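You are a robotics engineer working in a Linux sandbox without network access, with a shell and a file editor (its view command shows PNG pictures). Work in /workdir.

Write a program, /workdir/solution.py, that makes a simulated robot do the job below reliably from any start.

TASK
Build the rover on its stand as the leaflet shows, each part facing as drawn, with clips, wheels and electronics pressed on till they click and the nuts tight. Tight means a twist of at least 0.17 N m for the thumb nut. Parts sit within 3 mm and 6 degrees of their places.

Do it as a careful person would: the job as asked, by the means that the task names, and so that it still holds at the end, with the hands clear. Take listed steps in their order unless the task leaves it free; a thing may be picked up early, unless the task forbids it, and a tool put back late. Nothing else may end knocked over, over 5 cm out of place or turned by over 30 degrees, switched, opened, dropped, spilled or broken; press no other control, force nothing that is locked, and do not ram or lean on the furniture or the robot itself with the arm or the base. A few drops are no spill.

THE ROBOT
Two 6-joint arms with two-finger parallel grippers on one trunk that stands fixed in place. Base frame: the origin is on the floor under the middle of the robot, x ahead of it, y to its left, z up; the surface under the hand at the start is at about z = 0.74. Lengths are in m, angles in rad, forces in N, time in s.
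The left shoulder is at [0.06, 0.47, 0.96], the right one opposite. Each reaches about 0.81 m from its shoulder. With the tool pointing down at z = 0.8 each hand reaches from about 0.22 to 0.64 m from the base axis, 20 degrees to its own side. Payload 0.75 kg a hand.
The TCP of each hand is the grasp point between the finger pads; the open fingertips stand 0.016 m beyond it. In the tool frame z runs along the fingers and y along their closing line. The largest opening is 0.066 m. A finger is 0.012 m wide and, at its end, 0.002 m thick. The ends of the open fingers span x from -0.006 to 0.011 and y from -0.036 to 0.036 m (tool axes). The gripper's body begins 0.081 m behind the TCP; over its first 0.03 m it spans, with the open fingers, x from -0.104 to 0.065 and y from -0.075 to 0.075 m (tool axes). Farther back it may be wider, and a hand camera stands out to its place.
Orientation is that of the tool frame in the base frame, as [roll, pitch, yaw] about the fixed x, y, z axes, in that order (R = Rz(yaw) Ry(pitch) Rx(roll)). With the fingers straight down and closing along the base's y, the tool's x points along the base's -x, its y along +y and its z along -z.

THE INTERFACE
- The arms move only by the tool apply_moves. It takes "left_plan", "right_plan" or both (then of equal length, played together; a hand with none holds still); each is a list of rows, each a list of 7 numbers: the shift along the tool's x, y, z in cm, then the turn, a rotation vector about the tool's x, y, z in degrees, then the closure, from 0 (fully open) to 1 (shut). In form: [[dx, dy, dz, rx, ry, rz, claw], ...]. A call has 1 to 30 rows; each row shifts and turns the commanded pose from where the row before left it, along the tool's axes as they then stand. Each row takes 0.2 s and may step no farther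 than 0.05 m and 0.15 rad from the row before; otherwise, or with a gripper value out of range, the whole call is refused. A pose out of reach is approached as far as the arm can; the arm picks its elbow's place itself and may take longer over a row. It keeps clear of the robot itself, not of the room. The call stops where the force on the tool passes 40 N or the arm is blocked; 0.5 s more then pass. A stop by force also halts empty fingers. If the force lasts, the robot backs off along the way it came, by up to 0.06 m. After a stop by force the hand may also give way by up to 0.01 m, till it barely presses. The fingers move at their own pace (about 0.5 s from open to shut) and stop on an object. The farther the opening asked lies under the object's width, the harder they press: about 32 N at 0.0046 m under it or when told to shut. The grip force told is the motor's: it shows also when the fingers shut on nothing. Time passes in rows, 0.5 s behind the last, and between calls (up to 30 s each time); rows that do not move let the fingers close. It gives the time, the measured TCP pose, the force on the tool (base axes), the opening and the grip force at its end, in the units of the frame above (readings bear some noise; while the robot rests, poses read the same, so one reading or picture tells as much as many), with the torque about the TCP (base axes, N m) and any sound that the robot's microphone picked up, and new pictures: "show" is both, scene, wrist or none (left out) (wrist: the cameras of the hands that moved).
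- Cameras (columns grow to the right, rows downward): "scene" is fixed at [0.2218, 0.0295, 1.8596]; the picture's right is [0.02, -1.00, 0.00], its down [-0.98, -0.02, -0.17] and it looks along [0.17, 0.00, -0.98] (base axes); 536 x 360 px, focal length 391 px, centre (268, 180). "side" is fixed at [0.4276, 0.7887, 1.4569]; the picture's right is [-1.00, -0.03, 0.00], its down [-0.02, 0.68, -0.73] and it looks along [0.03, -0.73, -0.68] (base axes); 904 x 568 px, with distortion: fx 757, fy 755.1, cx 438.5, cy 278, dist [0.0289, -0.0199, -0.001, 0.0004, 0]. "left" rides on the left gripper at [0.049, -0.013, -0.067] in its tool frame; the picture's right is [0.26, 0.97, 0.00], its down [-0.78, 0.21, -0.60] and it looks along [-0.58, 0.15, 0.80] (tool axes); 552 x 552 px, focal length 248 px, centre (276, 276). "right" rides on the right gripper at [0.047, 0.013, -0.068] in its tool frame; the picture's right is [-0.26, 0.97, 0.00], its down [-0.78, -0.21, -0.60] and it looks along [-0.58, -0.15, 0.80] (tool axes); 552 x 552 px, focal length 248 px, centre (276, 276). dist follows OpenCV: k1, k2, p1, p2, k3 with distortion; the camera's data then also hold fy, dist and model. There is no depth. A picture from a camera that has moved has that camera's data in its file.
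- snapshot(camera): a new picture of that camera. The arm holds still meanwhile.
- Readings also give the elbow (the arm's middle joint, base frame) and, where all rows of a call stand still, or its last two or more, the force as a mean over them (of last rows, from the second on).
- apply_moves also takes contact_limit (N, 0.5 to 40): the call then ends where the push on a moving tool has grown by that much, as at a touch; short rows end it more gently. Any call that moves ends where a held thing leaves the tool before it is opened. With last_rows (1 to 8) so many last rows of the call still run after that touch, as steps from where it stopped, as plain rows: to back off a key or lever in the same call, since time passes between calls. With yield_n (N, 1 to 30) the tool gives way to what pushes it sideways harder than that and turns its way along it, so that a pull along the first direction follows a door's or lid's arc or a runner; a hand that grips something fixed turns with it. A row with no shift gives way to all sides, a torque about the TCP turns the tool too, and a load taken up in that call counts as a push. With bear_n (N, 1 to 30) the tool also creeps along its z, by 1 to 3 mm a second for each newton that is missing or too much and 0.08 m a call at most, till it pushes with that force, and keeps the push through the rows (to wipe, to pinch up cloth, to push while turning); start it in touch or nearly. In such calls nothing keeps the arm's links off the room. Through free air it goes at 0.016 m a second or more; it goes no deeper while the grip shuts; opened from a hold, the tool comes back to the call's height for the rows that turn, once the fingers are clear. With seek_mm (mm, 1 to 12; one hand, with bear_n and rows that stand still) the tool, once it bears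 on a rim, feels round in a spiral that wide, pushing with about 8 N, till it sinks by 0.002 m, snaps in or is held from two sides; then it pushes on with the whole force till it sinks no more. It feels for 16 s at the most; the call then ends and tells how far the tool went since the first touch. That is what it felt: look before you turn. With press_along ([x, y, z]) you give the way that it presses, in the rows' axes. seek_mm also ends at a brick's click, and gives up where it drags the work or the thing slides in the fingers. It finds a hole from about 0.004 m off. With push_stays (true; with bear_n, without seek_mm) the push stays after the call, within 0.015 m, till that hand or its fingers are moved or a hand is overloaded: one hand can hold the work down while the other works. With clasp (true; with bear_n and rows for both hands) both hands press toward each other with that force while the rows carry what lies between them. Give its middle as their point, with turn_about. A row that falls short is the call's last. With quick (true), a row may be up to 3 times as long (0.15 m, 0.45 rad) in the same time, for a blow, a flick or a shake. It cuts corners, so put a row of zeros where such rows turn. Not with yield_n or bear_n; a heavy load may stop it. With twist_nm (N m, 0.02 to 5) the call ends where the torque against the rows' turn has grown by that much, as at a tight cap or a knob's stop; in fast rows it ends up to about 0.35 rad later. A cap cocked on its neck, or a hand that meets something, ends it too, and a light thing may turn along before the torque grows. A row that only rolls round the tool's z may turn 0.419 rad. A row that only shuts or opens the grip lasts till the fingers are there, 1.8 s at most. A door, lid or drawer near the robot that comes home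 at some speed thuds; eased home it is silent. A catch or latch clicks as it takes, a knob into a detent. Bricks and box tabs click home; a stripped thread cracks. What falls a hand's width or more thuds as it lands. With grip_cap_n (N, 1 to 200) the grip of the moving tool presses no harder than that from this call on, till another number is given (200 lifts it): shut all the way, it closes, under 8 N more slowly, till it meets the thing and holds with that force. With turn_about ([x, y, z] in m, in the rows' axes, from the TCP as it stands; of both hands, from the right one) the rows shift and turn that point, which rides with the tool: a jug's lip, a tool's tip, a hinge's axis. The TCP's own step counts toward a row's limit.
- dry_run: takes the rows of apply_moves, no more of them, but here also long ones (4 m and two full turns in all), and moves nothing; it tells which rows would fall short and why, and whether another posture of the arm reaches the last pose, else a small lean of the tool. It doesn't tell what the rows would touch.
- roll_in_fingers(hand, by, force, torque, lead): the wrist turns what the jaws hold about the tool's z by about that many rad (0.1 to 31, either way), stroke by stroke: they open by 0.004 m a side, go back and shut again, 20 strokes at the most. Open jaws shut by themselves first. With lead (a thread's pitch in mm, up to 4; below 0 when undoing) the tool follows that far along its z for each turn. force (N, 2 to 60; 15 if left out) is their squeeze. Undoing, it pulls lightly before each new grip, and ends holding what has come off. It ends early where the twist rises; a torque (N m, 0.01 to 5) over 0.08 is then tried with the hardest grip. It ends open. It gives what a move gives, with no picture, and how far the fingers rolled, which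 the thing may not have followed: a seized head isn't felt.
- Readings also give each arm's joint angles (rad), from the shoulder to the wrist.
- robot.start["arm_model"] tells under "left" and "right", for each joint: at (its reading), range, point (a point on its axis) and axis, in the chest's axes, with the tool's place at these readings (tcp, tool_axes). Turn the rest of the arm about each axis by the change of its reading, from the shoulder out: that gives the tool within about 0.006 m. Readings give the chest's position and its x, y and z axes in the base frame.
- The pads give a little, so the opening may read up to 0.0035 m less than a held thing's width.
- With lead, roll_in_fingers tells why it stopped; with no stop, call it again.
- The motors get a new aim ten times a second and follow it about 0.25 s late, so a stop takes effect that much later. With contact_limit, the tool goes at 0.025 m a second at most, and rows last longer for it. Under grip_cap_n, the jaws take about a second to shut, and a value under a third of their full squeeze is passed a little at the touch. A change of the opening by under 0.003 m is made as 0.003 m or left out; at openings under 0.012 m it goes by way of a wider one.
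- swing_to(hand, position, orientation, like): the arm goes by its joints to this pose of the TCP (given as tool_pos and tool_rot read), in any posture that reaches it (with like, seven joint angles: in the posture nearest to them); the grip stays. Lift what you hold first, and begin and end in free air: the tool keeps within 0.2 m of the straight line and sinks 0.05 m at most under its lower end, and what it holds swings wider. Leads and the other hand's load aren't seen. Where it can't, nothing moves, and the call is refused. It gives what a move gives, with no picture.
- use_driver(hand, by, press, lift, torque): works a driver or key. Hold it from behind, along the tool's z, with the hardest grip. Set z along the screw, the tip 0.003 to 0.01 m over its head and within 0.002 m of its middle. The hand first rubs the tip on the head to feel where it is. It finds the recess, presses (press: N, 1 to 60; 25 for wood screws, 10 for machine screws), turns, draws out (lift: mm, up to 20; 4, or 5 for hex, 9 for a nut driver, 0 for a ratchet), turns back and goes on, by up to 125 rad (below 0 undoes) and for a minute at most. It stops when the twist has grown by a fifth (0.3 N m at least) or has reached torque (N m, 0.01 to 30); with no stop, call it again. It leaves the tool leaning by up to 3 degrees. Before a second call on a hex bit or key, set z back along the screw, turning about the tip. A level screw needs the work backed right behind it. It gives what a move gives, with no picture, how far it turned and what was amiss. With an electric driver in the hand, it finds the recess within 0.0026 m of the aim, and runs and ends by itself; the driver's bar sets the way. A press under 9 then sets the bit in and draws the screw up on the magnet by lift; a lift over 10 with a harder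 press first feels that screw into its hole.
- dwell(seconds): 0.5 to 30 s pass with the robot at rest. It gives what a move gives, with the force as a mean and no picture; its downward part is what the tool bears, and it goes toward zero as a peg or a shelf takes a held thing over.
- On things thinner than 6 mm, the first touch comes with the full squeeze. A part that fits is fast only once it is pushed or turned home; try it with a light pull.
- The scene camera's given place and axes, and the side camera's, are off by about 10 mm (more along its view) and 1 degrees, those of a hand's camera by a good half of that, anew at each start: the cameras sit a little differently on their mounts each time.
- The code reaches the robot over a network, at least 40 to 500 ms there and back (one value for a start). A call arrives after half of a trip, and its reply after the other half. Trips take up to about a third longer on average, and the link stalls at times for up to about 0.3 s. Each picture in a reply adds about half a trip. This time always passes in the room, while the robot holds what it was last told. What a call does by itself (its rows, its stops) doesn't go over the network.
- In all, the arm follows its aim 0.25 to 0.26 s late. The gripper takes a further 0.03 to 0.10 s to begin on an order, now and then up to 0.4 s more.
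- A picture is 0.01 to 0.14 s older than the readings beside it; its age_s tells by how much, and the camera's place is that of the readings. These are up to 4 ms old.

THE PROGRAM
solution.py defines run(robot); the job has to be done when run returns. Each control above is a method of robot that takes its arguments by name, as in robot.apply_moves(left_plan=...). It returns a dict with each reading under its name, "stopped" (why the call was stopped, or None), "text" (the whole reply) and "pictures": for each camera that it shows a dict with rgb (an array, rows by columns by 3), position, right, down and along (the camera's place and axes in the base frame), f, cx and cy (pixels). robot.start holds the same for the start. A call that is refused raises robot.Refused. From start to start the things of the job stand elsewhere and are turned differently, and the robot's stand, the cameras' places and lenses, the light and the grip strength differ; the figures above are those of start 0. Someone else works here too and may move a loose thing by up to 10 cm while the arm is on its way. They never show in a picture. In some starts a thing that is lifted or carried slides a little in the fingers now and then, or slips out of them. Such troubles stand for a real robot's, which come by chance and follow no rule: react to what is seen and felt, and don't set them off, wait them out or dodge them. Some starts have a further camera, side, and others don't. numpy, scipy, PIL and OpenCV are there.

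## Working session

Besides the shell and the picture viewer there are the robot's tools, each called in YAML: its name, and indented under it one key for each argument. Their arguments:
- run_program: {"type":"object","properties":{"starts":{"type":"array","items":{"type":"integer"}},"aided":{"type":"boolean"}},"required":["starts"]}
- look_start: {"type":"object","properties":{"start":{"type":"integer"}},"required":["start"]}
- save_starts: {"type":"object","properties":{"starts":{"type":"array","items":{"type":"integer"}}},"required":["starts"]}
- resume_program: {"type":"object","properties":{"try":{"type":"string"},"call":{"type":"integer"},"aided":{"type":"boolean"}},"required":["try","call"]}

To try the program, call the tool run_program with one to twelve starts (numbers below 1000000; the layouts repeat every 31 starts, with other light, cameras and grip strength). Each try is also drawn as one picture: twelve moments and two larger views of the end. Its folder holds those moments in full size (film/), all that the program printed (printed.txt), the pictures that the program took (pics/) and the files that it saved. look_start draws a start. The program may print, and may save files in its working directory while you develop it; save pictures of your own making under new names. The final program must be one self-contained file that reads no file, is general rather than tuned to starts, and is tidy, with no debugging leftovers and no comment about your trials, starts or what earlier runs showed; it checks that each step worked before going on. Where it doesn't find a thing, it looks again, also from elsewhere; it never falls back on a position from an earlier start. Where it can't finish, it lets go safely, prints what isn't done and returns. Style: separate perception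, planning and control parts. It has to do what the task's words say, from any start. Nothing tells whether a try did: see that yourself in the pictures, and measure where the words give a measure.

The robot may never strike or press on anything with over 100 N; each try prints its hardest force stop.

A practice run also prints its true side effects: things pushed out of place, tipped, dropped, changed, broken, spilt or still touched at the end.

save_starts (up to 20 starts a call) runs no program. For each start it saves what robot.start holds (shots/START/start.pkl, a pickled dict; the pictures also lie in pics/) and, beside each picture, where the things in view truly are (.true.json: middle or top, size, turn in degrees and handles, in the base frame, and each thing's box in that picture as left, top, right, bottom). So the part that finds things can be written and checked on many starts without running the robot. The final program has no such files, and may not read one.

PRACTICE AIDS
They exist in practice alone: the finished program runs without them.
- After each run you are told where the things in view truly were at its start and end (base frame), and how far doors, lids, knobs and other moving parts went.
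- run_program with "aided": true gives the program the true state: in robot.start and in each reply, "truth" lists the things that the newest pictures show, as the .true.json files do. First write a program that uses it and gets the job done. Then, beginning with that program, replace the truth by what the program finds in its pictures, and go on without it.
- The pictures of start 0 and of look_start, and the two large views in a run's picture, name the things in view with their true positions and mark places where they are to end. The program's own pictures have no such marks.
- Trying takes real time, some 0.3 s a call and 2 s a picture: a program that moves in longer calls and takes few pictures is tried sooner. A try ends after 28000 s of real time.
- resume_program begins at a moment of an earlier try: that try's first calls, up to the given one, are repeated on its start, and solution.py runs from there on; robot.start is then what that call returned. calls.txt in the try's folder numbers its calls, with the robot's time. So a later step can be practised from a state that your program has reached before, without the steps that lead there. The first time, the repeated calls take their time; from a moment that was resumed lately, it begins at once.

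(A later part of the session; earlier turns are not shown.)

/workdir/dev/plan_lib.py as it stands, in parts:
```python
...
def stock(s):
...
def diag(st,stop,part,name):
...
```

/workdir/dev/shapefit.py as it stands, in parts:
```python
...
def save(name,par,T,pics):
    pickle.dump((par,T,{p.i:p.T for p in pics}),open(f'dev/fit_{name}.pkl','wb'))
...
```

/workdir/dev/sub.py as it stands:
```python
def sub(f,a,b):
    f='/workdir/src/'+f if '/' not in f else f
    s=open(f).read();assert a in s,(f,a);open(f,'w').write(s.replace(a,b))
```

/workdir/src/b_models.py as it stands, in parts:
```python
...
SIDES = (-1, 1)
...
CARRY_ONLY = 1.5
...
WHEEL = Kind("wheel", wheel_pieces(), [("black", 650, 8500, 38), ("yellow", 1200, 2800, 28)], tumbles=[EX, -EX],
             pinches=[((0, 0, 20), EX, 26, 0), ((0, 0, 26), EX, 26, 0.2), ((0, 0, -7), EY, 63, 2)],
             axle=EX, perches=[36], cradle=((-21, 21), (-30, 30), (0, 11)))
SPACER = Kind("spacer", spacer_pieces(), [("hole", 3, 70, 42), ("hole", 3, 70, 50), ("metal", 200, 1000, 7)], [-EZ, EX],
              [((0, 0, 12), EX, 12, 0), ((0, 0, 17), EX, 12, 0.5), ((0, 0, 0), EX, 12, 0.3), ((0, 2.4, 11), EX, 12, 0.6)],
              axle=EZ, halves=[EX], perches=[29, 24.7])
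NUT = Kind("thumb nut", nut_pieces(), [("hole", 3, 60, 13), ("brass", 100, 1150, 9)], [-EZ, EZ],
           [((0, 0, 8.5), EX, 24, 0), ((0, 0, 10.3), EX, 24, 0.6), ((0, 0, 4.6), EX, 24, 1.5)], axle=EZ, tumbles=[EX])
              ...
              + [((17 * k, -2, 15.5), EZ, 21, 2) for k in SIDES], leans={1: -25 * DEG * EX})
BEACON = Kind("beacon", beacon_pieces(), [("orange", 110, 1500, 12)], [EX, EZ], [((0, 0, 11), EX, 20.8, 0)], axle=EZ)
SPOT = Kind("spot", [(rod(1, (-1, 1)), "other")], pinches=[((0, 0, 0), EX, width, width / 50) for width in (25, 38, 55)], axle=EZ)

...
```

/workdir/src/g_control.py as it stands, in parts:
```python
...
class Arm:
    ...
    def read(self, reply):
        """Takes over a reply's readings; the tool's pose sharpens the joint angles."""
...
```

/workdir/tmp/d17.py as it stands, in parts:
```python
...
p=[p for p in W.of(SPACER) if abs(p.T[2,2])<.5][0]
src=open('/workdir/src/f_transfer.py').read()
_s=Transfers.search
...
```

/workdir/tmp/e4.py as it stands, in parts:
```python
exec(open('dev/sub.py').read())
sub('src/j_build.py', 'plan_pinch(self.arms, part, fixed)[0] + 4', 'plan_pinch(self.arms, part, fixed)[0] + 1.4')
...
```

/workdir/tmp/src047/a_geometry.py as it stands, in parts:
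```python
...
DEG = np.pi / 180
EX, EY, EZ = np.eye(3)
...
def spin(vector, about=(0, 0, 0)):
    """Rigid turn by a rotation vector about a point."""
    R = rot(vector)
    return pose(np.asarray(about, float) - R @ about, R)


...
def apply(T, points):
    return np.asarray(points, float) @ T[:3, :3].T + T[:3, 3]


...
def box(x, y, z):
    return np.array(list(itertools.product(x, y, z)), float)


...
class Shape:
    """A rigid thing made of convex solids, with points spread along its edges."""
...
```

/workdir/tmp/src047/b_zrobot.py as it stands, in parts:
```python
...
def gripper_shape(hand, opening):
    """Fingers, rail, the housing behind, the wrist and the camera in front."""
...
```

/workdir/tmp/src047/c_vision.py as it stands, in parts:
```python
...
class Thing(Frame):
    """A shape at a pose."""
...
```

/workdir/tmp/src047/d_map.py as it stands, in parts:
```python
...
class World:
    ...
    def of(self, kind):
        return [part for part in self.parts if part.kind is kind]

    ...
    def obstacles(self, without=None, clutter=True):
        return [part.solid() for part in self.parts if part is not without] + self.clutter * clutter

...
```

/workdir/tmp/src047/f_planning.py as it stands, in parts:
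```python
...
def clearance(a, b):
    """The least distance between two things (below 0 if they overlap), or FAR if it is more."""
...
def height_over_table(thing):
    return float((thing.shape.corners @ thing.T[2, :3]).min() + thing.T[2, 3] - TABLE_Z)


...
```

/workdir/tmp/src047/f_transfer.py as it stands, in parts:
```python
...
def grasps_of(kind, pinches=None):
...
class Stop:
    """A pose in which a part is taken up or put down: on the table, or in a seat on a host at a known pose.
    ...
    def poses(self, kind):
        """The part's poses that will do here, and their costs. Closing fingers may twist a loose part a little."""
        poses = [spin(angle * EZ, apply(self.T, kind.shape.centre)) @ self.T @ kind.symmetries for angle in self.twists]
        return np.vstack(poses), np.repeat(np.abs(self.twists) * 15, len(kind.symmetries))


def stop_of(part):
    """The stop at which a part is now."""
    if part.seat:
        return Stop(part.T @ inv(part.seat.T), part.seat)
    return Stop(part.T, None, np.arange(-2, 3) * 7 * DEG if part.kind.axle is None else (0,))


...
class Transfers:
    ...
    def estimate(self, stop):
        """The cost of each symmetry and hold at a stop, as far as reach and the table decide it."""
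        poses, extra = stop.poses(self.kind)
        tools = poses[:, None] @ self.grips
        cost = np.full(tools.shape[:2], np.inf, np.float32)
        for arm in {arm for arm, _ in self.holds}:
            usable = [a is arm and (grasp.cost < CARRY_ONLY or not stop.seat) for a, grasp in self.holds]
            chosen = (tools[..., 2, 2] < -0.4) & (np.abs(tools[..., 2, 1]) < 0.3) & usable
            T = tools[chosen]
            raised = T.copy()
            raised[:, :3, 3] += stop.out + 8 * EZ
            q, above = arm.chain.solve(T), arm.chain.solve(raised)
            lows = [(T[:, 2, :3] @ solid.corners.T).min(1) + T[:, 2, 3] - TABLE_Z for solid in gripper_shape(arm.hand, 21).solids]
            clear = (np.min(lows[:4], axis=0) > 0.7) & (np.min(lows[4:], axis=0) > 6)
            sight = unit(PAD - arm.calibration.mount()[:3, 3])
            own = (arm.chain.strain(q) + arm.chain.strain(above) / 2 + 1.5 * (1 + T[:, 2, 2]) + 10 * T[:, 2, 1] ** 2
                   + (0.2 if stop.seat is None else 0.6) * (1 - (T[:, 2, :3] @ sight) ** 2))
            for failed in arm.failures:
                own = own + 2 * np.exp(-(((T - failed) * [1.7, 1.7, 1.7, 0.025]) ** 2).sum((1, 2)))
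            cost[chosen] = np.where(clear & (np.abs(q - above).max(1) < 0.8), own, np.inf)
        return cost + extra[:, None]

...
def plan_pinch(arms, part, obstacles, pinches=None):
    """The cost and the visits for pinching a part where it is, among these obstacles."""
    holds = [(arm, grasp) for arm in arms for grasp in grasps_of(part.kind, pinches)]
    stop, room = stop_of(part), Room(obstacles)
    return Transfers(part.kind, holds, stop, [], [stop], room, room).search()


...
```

```bash
cd /workdir && grep -n "def trunk_shape" -A14 src/*.py; grep -n "^class Kind" -A62 src/*.py | cut -d- -f3- | cut -c1-170; ls shots/15/pics; rm -f tmp/a.png; python3 -c "
from PIL import Image
import glob
f=sorted(glob.glob('shots/15/pics/*scene.png'))[0];im=Image.open(f);im=im.resize((im.width*2,im.height*2),Image.LANCZOS);im.save('tmp/a.png')"
```

```text
src/b_zrobot.py:116:def trunk_shape():
src/b_zrobot.py-117-    """The platform that carries the arms, and their feet."""
src/b_zrobot.py-118-    feet = [(rod(105, (800, 990), (60, 470 * k)), "black") for k in SIDES]
src/b_zrobot.py-119-    return Shape(feet + [(box((-100, 182), (-680, 680), (760, 845)), "black")], 20)
src/b_models.py:128:class Kind:
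    """A sort of part: its shape, the ways it can lie and the places where it can be pinched.

    clues: material, least and most area and height over the table of patches that give it away.
    downs: own directions that point down when it lies on the table; tumbles: more of them, for after a fall.
    pinches: middle, closing direction, width and cost of each pair of faces that the fingers can take;
        those that cost CARRY_ONLY or more are no good for putting it into a seat.
    axle: its axis, if it is round; halves: axes about which half a turn changes nothing.
    perches: heights of its origin at which it may be found upright on a holder; cradle: the box of the first one.
    leans: by the number of a way to lie, a turn (own axes) with which it may be let go and still sinks into it.
    """

    def __init__(self, name, pieces, clues=(), downs=(-EZ,), pinches=(), axle=None, halves=(), perches=(), cradle=None,
                 leans=(), tumbles=()):
        self.name, self.clues, self.pinches, self.axle, self.leans = name, clues, pinches, axle, dict(leans)
        self.shape, self.body = Shape(pieces, 2.0), Shape([piece for piece in pieces if piece[1] != "hole"], 4.0)
        self.flips = [np.eye(4)] + [spin(np.pi * axis) for axis in halves]
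        spins = [np.eye(4)] if axle is None else [spin(k * 15 * DEG * axle) for k in range(24)]
        self.symmetries = np.array([flip @ turn for flip in self.flips for turn in spins])
        self.rests = [self.resting(unit(down)) for down in [*downs, *tumbles]]
        self.usual_rests = self.rests[:len(downs)]
        self.perches = [pose((0, 0, TABLE_Z + height)) for height in perches]
        self.cradle = cradle and Shape([(box(*cradle), "wood")], 8)

    def resting(self, down):
        """The pose, over the base's origin, in which it lies on the table on its face in this direction."""
        planes = ConvexHull(self.body.corners).equations
        centre = self.body.centre if self.axle is None else self.axle * (self.axle @ self.body.centre)
        face = planes[np.argmax(planes[:, :3] @ down / -(planes[:, :3] @ centre + planes[:, 3]))]
        R = turn_onto(face[:3], -EZ)
        return pose([*-(R @ centre)[:2], TABLE_Z - face[3]], R)

    def grounded(self, T):
        """A pose raised or lowered till it just touches the table."""
        return pose((0, 0, TABLE_Z - apply(T, self.body.corners)[:, 2].min())) @ T

    def headings(self, T, count):
        """A level pose turned to so many headings, or to one if that makes no difference."""
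        upright = self.axle is not None and abs(T[2, :3] @ self.axle) > 0.9
        return [spin(2 * np.pi * k / count * EZ) @ T for k in range(1 if upright else count)]

    def stances(self, tumbled=False):
        """The poses, over the base's origin, in which it is usually found; or the odd and propped ones after a fall."""
        count, levels = int(np.clip(self.shape.radius * 0.7, 18, 60)), self.perches[:1] + self.usual_rests
        if tumbled:
            props = [spin(min(0.48, 22 / self.shape.radius) * k * axis, TABLE_Z * EZ) for k in SIDES for axis in (EX, EY)]
            levels = self.rests[len(self.usual_rests):] + [self.grounded(prop @ rest) for prop in props for rest in self.rests[:3]]
        return [T for level in levels for T in self.headings(level, count)]

    def nearest(self, T, wanted):
        """Of all poses that look just like T, the one turned most like another."""
        poses = [T @ flip for flip in self.flips]
        if self.axle is not None:
            poses = [pose(P[:3, 3], turn_onto(wanted[:3, :3] @ self.axle, P[:3, :3] @ self.axle) @ wanted[:3, :3])
                     for P in poses]
        return max(poses, key=lambda P: (P[:3, :3] * wanted[:3, :3]).sum())

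    def settled(self, T, levels=None):
        """The pose nearest to T in which it lies on the table or a holder, or as in one of the given poses."""
        options = []
        for rest, flip in itertools.product(levels or self.rests + self.perches, self.flips):
            up = (rest @ flip)[2, :3]
            if self.axle is not None:
000_left.json
000_left.png
000_left.true.json
000_right.json
000_right.png
000_right.true.json
000_scene.json
000_scene.png
000_scene.true.json
000_side.json
000_side.png
000_side.true.json
```

View /workdir/tmp/a.png

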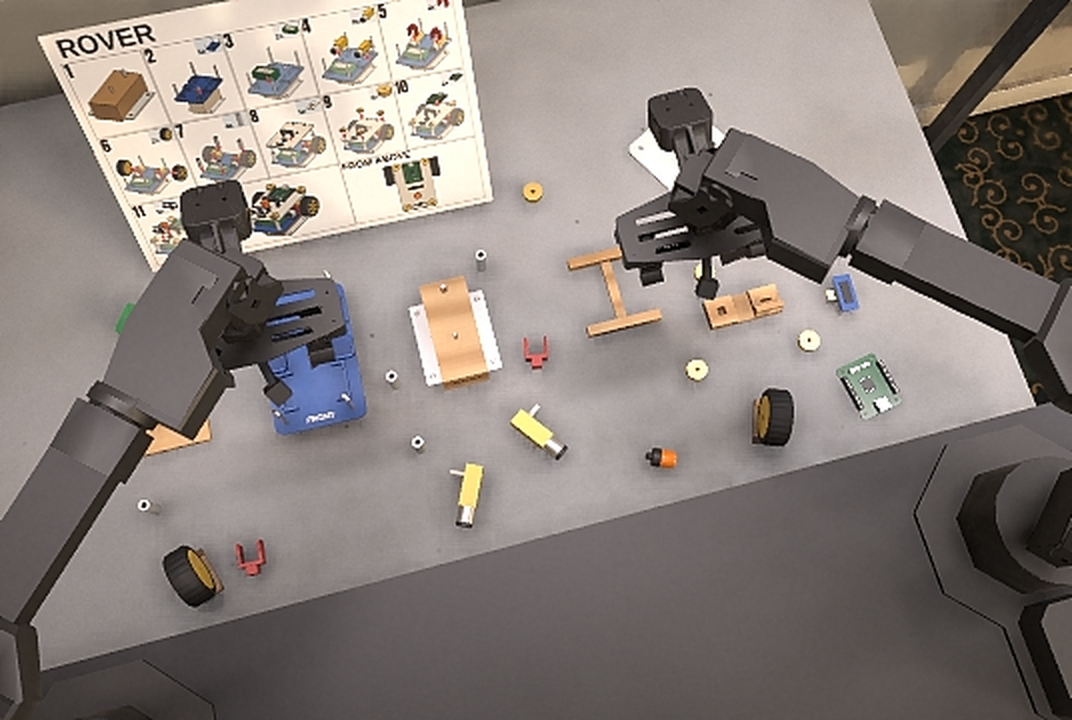

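```bash
cd /workdir && export OMP_NUM_THREADS=1 OPENBLAS_NUM_THREADS=1 && grep -n "^SPACER" -A3 src/b_models.py && cat > tmp/d32.py <<'E'
exec(open('/workdir/dev/plan_lib.py').read())
st=stock(15);W=st.world
b=W.of(BEACON)[0];base=list(BEACON.pinches)
for off in (2.5,3.5,5):
    BEACON.pinches=base+[((0,k*off,11),EX,20.8,1.5) for k in SIDES];grasps_of.cache_clear()
    c,v=plan_pinch(st.arms,b,W.obstacles(b));print(off,len(grasps_of(BEACON)),c,[(x.arm.hand,x.T[2,:3].round(2),height_over_table(Thing(gripper_shape(x.arm.hand,32),x.T))) for x in v])
diag(st,stop_of(b),b,'PICK')
E
python3 tmp/d32.py | cut -c1-700
```

```text
219:SPACER = Kind("spacer", spacer_pieces(), [("hole", 3, 70, 42), ("hole", 3, 70, 50), ("metal", 200, 1000, 7)], [-EZ, EX],
220-              [((0, 0, 12), EX, 12, 0), ((0, 0, 17), EX, 12, 0.5), ((0, 0, 0), EX, 12, 0.3), ((0, 2.4, 11), EX, 12, 0.6)],
221-              axle=EZ, halves=[EX], perches=[29, 24.7])
222-NUT = Kind("thumb nut", nut_pieces(), [("hole", 3, 60, 13), ("brass", 100, 1150, 9)], [-EZ, EZ],
2.5 216 inf []
3.5 216 inf []
5 216 inf []
    PICK [ 238. -136.  751.] up [-1.   0.2 -0. ] lw21t-40:clutt/clutt,motor lw21t-30:clutt lw21t-20:clutt lw21t20:clutt lw21t30:clutt lw21t40:clutt lw21t50:clutt,motor/clutt rw21t-40:clutt,wheel/clutt rw21t-30:clutt rw21t-20:clutt rw21t-10:clutt rw21t0:clutt/clutt,table rw21t10:clutt rw21t20:clutt rw21t40:clutt
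```

```bash
cd /workdir && export OMP_NUM_THREADS=1 OPENBLAS_NUM_THREADS=1 && sed -n 1,60p src/b_zrobot.py | grep -n "PAD\|def gripper_shape" ; grep -n "def gripper_shape" -A24 src/b_zrobot.py | cut -d- -f2- | cut -c1-170; cat > tmp/d32.py <<'E'
exec(open('/workdir/dev/plan_lib.py').read())
st=stock(15);W=st.world
b=W.of(BEACON)[0];base=list(BEACON.pinches)
print([ (c.shape.low,c.shape.high) for c in W.clutter])
BEACON.pinches=base+[((0,k*3.5,11),EX,20.8,1.5) for k in SIDES];grasps_of.cache_clear()
plat=Thing(Shape([(box((-100, 170), (-680, 680), (760, 833)), "black")], 20),np.eye(4))
R=[]
for g in grasps_of(BEACON):
    sh=gripper_shape('right',g.opening)
    for P in stop_of(b).poses(BEACON)[0]:
        T=P@g.T
        if T[2,2]<-0.8 and abs(T[2,1])<0.5:
            h=height_over_table(Thing(sh,T))
            if h>0.7: R.append((round(clearance(Thing(sh,T),W.clutter[0]),1),round(clearance(Thing(sh,T),plat),1),round(h,1),g.cost,T[2,:2].round(2).tolist()))
R.sort(reverse=True)
for r in R[:8]: print(r)
print(max(r for r in R if r[3]==0))
E
python3 tmp/d32.py | cut -c1-300
```

```text
9:FINGERTIP, PAD = np.array([3.0, 0.0, 16.0]), np.array([3.0, 0.0, 12.0])
99:def gripper_shape(hand, opening):
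    """Fingers, rail, the housing behind, the wrist and the camera in front."""
    camera = -15 if hand == "left" else 15
    body = [np.vstack([box((-24, 24), (-78, 78), (-102, -70)), box((-34,), (-78, 78), (-102, -87))]),
            np.vstack([box((-109,), (-26, 26), (-120, -86)), box((-30,), (-26, 26), (-145, -87))]),
            box((-38, 30), (-30, 30), (-225, -100)),
            np.vstack([box((43, 70), (camera - 15, camera + 15), (-95, -64)),
                       box((22,), (camera - 7, camera + 7), (-90, -76))])]
    return Shape(finger_pieces(opening) + finger_root_pieces(opening) + [(corners, "black") for corners in body], 5)


@functools.lru_cache(maxsize=None)
def limb_shape():
    """Upper arm or forearm, from the joint at its root, in short lengths."""
    return Shape([(rod(42, (z, z + 40), sides=8), "black") for z in range(-20, 280, 40)], 50)


def trunk_shape():
    """The platform that carries the arms, and their feet."""
    feet = [(rod(105, (800, 990), (60, 470 * k)), "black") for k in SIDES]
    return Shape(feet + [(box((-100, 182), (-680, 680), (760, 845)), "black")], 20)
[(array([-100., -680.,  760.]), array([182., 680., 990.])), (array([-45., -55.,   0.]), array([45., 75., 18.])), (array([-21., -30.,   0.]), array([21., 30., 11.])), (array([-21., -30.,   0.]), array([21., 30., 11.]))]
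(17.0, 25.2, 2.7, 1.5, [0.47, 0.32])
(16.0, 25.2, 2.7, 1.5, [-0.47, -0.32])
(14.9, 25.5, 2.9, 1.5, [0.4, 0.32])
(14.2, 25.5, 2.9, 1.5, [-0.4, -0.32])
(13.4, 25.4, 3.2, 1.5, [-0.32, -0.32])
(13.2, 25.2, 3.2, 1.5, [0.32, 0.32])
(12.7, 24.7, 3.5, 1.5, [-0.24, -0.32])
(12.4, 24.4, 3.5, 1.5, [0.24, 0.32])
(8.8, 20.8, 0.9, 0, [0.08, 0.32])
```

```bash
cd /workdir && cat > tmp/e5.py <<'E'
exec(open('dev/sub.py').read())
sub('src/f_transfer.py', '''        poses = [spin(angle * EZ, apply(self.T, kind.shape.centre)) @ self.T @ kind.symmetries for angle in self.twists]
''', '''        axis, middle = EZ if kind.axle is None else self.T[:3, :3] @ kind.axle, apply(self.T, kind.shape.centre)
        poses = [spin(angle * axis, middle) @ self.T @ kind.symmetries for angle in self.twists]
''')
sub('src/f_transfer.py', '''    return Stop(part.T, None, np.arange(-2, 3) * 7 * DEG if part.kind.axle is None else (0,))''',
'''    return Stop(part.T, None, np.arange(-2, 3) * 7 * DEG if part.kind.axle is None else np.arange(-1, 2) * 5 * DEG)''')
sub('src/f_transfer.py', '(np.abs(tools[..., 2, 1]) < 0.3)', '(np.abs(tools[..., 2, 1]) < 0.35)')
sub('src/b_models.py', '''[EX, EZ], [((0, 0, 11), EX, 20.8, 0)], axle=EZ)''', '''[EX, EZ],
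              [((0, 0, 11), EX, 20.8, 0)] + [((0, 1.5 * k, 11), EX, 20.8, CARRY_ONLY) for k in SIDES], axle=EZ)''')
E
python3 tmp/e5.py; ./build.sh dev/t_plain.py; export OMP_NUM_THREADS=1 OPENBLAS_NUM_THREADS=1; cat > tmp/d32.py <<'E'
exec(open('/workdir/dev/plan_lib.py').read())
print([(k.name,k.shape.centre.round(2)) for k in (BEACON,NUT,SPACER,WHEEL,SPOT)])
st=stock(15);W=st.world
b=W.of(BEACON)[0]
for a in (0,2,4):
    b.T=b.T@spin(a*DEG*EZ);t0=time.time()
    c,v=plan_pinch(st.arms,b,W.obstacles(b));print(c,[(x.arm.hand,x.grasp.cost,x.T[2,:3].round(2),height_over_table(Thing(gripper_shape(x.arm.hand,32),x.T))) for x in v],time.time()-t0)
E
python3 tmp/d32.py | cut -c1-300;  time tmp/par.sh "15 3 8 12" | cut -c1-330
```

```text
[('beacon', array([0., 0., 9.])), ('thumb nut', array([0. , 0. , 6.5])), ('spacer', array([0., 0., 0.])), ('wheel', array([-0.03,  0.  ,  0.  ])), ('spot', array([0., 0., 0.]))]
6.567445409960655 [('right', 0, array([-0.  ,  0.32, -0.95]), 1.2385265826641216), ('right', 0, array([-0.  ,  0.32, -0.95]), 1.2385265826641216)] 0.2916684150695801
6.019237461746918 [('right', 0, array([ 0.08,  0.29, -0.95]), 1.3988030624504972), ('right', 0, array([ 0.08,  0.29, -0.95]), 1.3988030624504972)] 0.09417080879211426
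5.781611977426811 [('right', 0, array([ 0.49,  0.22, -0.85]), 1.009929283012184), ('right', 0, array([ 0.49,  0.22, -0.85]), 1.009929283012184)] 0.08060860633850098
===== 15 stand [421.  52.] missing []
  32 transfers 27s: (clip lw27t35), (spacer lw12t20), (clip lw27t25), (sq lw55t10 4.2), (sq rw55t15 4.3), (st r14), (st l26), (st r26), (st l26), (beacon rw21t19), (sensor rw45t40), (sensor rw42t41)
===== 3 stand [474.   3.] missing []
  32 transfers 30s: (motor lw19t0), (sensor rw45t20), (spacer lw12t30), (spacer lw12t10), (sq lw55t15 4.2), (sq rw55t15 4.3), (st r14), (st l9), (st r26), (st l26), (sensor rw45t40), (sensor lw42t36)
===== 8 stand [425.  -1.] missing []
  33 transfers 36s: (attery rw38t10), (mb nut rw24t35), (clip rw27t10), (clip lw14t10), (sq lw55t10 4.2), (sq rw55t10 4.2), (st r15), (st l11), (st r26), (st l26), (board rw53t20), (sensor rw45t40), (sensor rw42t36)
===== 12 stand [477.  52.] missing []
  32 transfers 18s: (clip lw27t0), (attery lw38t15), (sq lw55t10 4.2), (sq rw55t35 5.7), (st r11), (st l17), (st l26), (st l26), (board rw53t5), (sensor rw42t5), (sensor rw45t40), (sensor rw42t41)
real	1m4.299s
user	1m51.140s
sys	0m1.466s
```

```bash
cd /workdir && cat > tmp/e6.py <<'E'
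exec(open('dev/sub.py').read())
sub('src/b_models.py', '''[EX, EZ],
              [((0, 0, 11), EX, 20.8, 0)] + [((0, 1.5 * k, 11), EX, 20.8, CARRY_ONLY) for k in SIDES], axle=EZ)''','''[EX, EZ], [((0, 0, 11), EX, 20.8, 0)], axle=EZ)''')
E
python3 tmp/e6.py; ./build.sh dev/t_plain.py; cat dev/t_plain.py; rm -rf tmp/src048; cp -r src tmp/src048; df -h /workdir | tail -1
```

```text
def run(robot):
    _LOG[0]=open('log.txt','w');robot=Recorder(robot)
    st=Builder(robot)
    try: st.work();checkpoint(st)
    except Exception: note(_tb.format_exc());print('FAILED')
/dev/vda        252G   37G   45G  45% /
```

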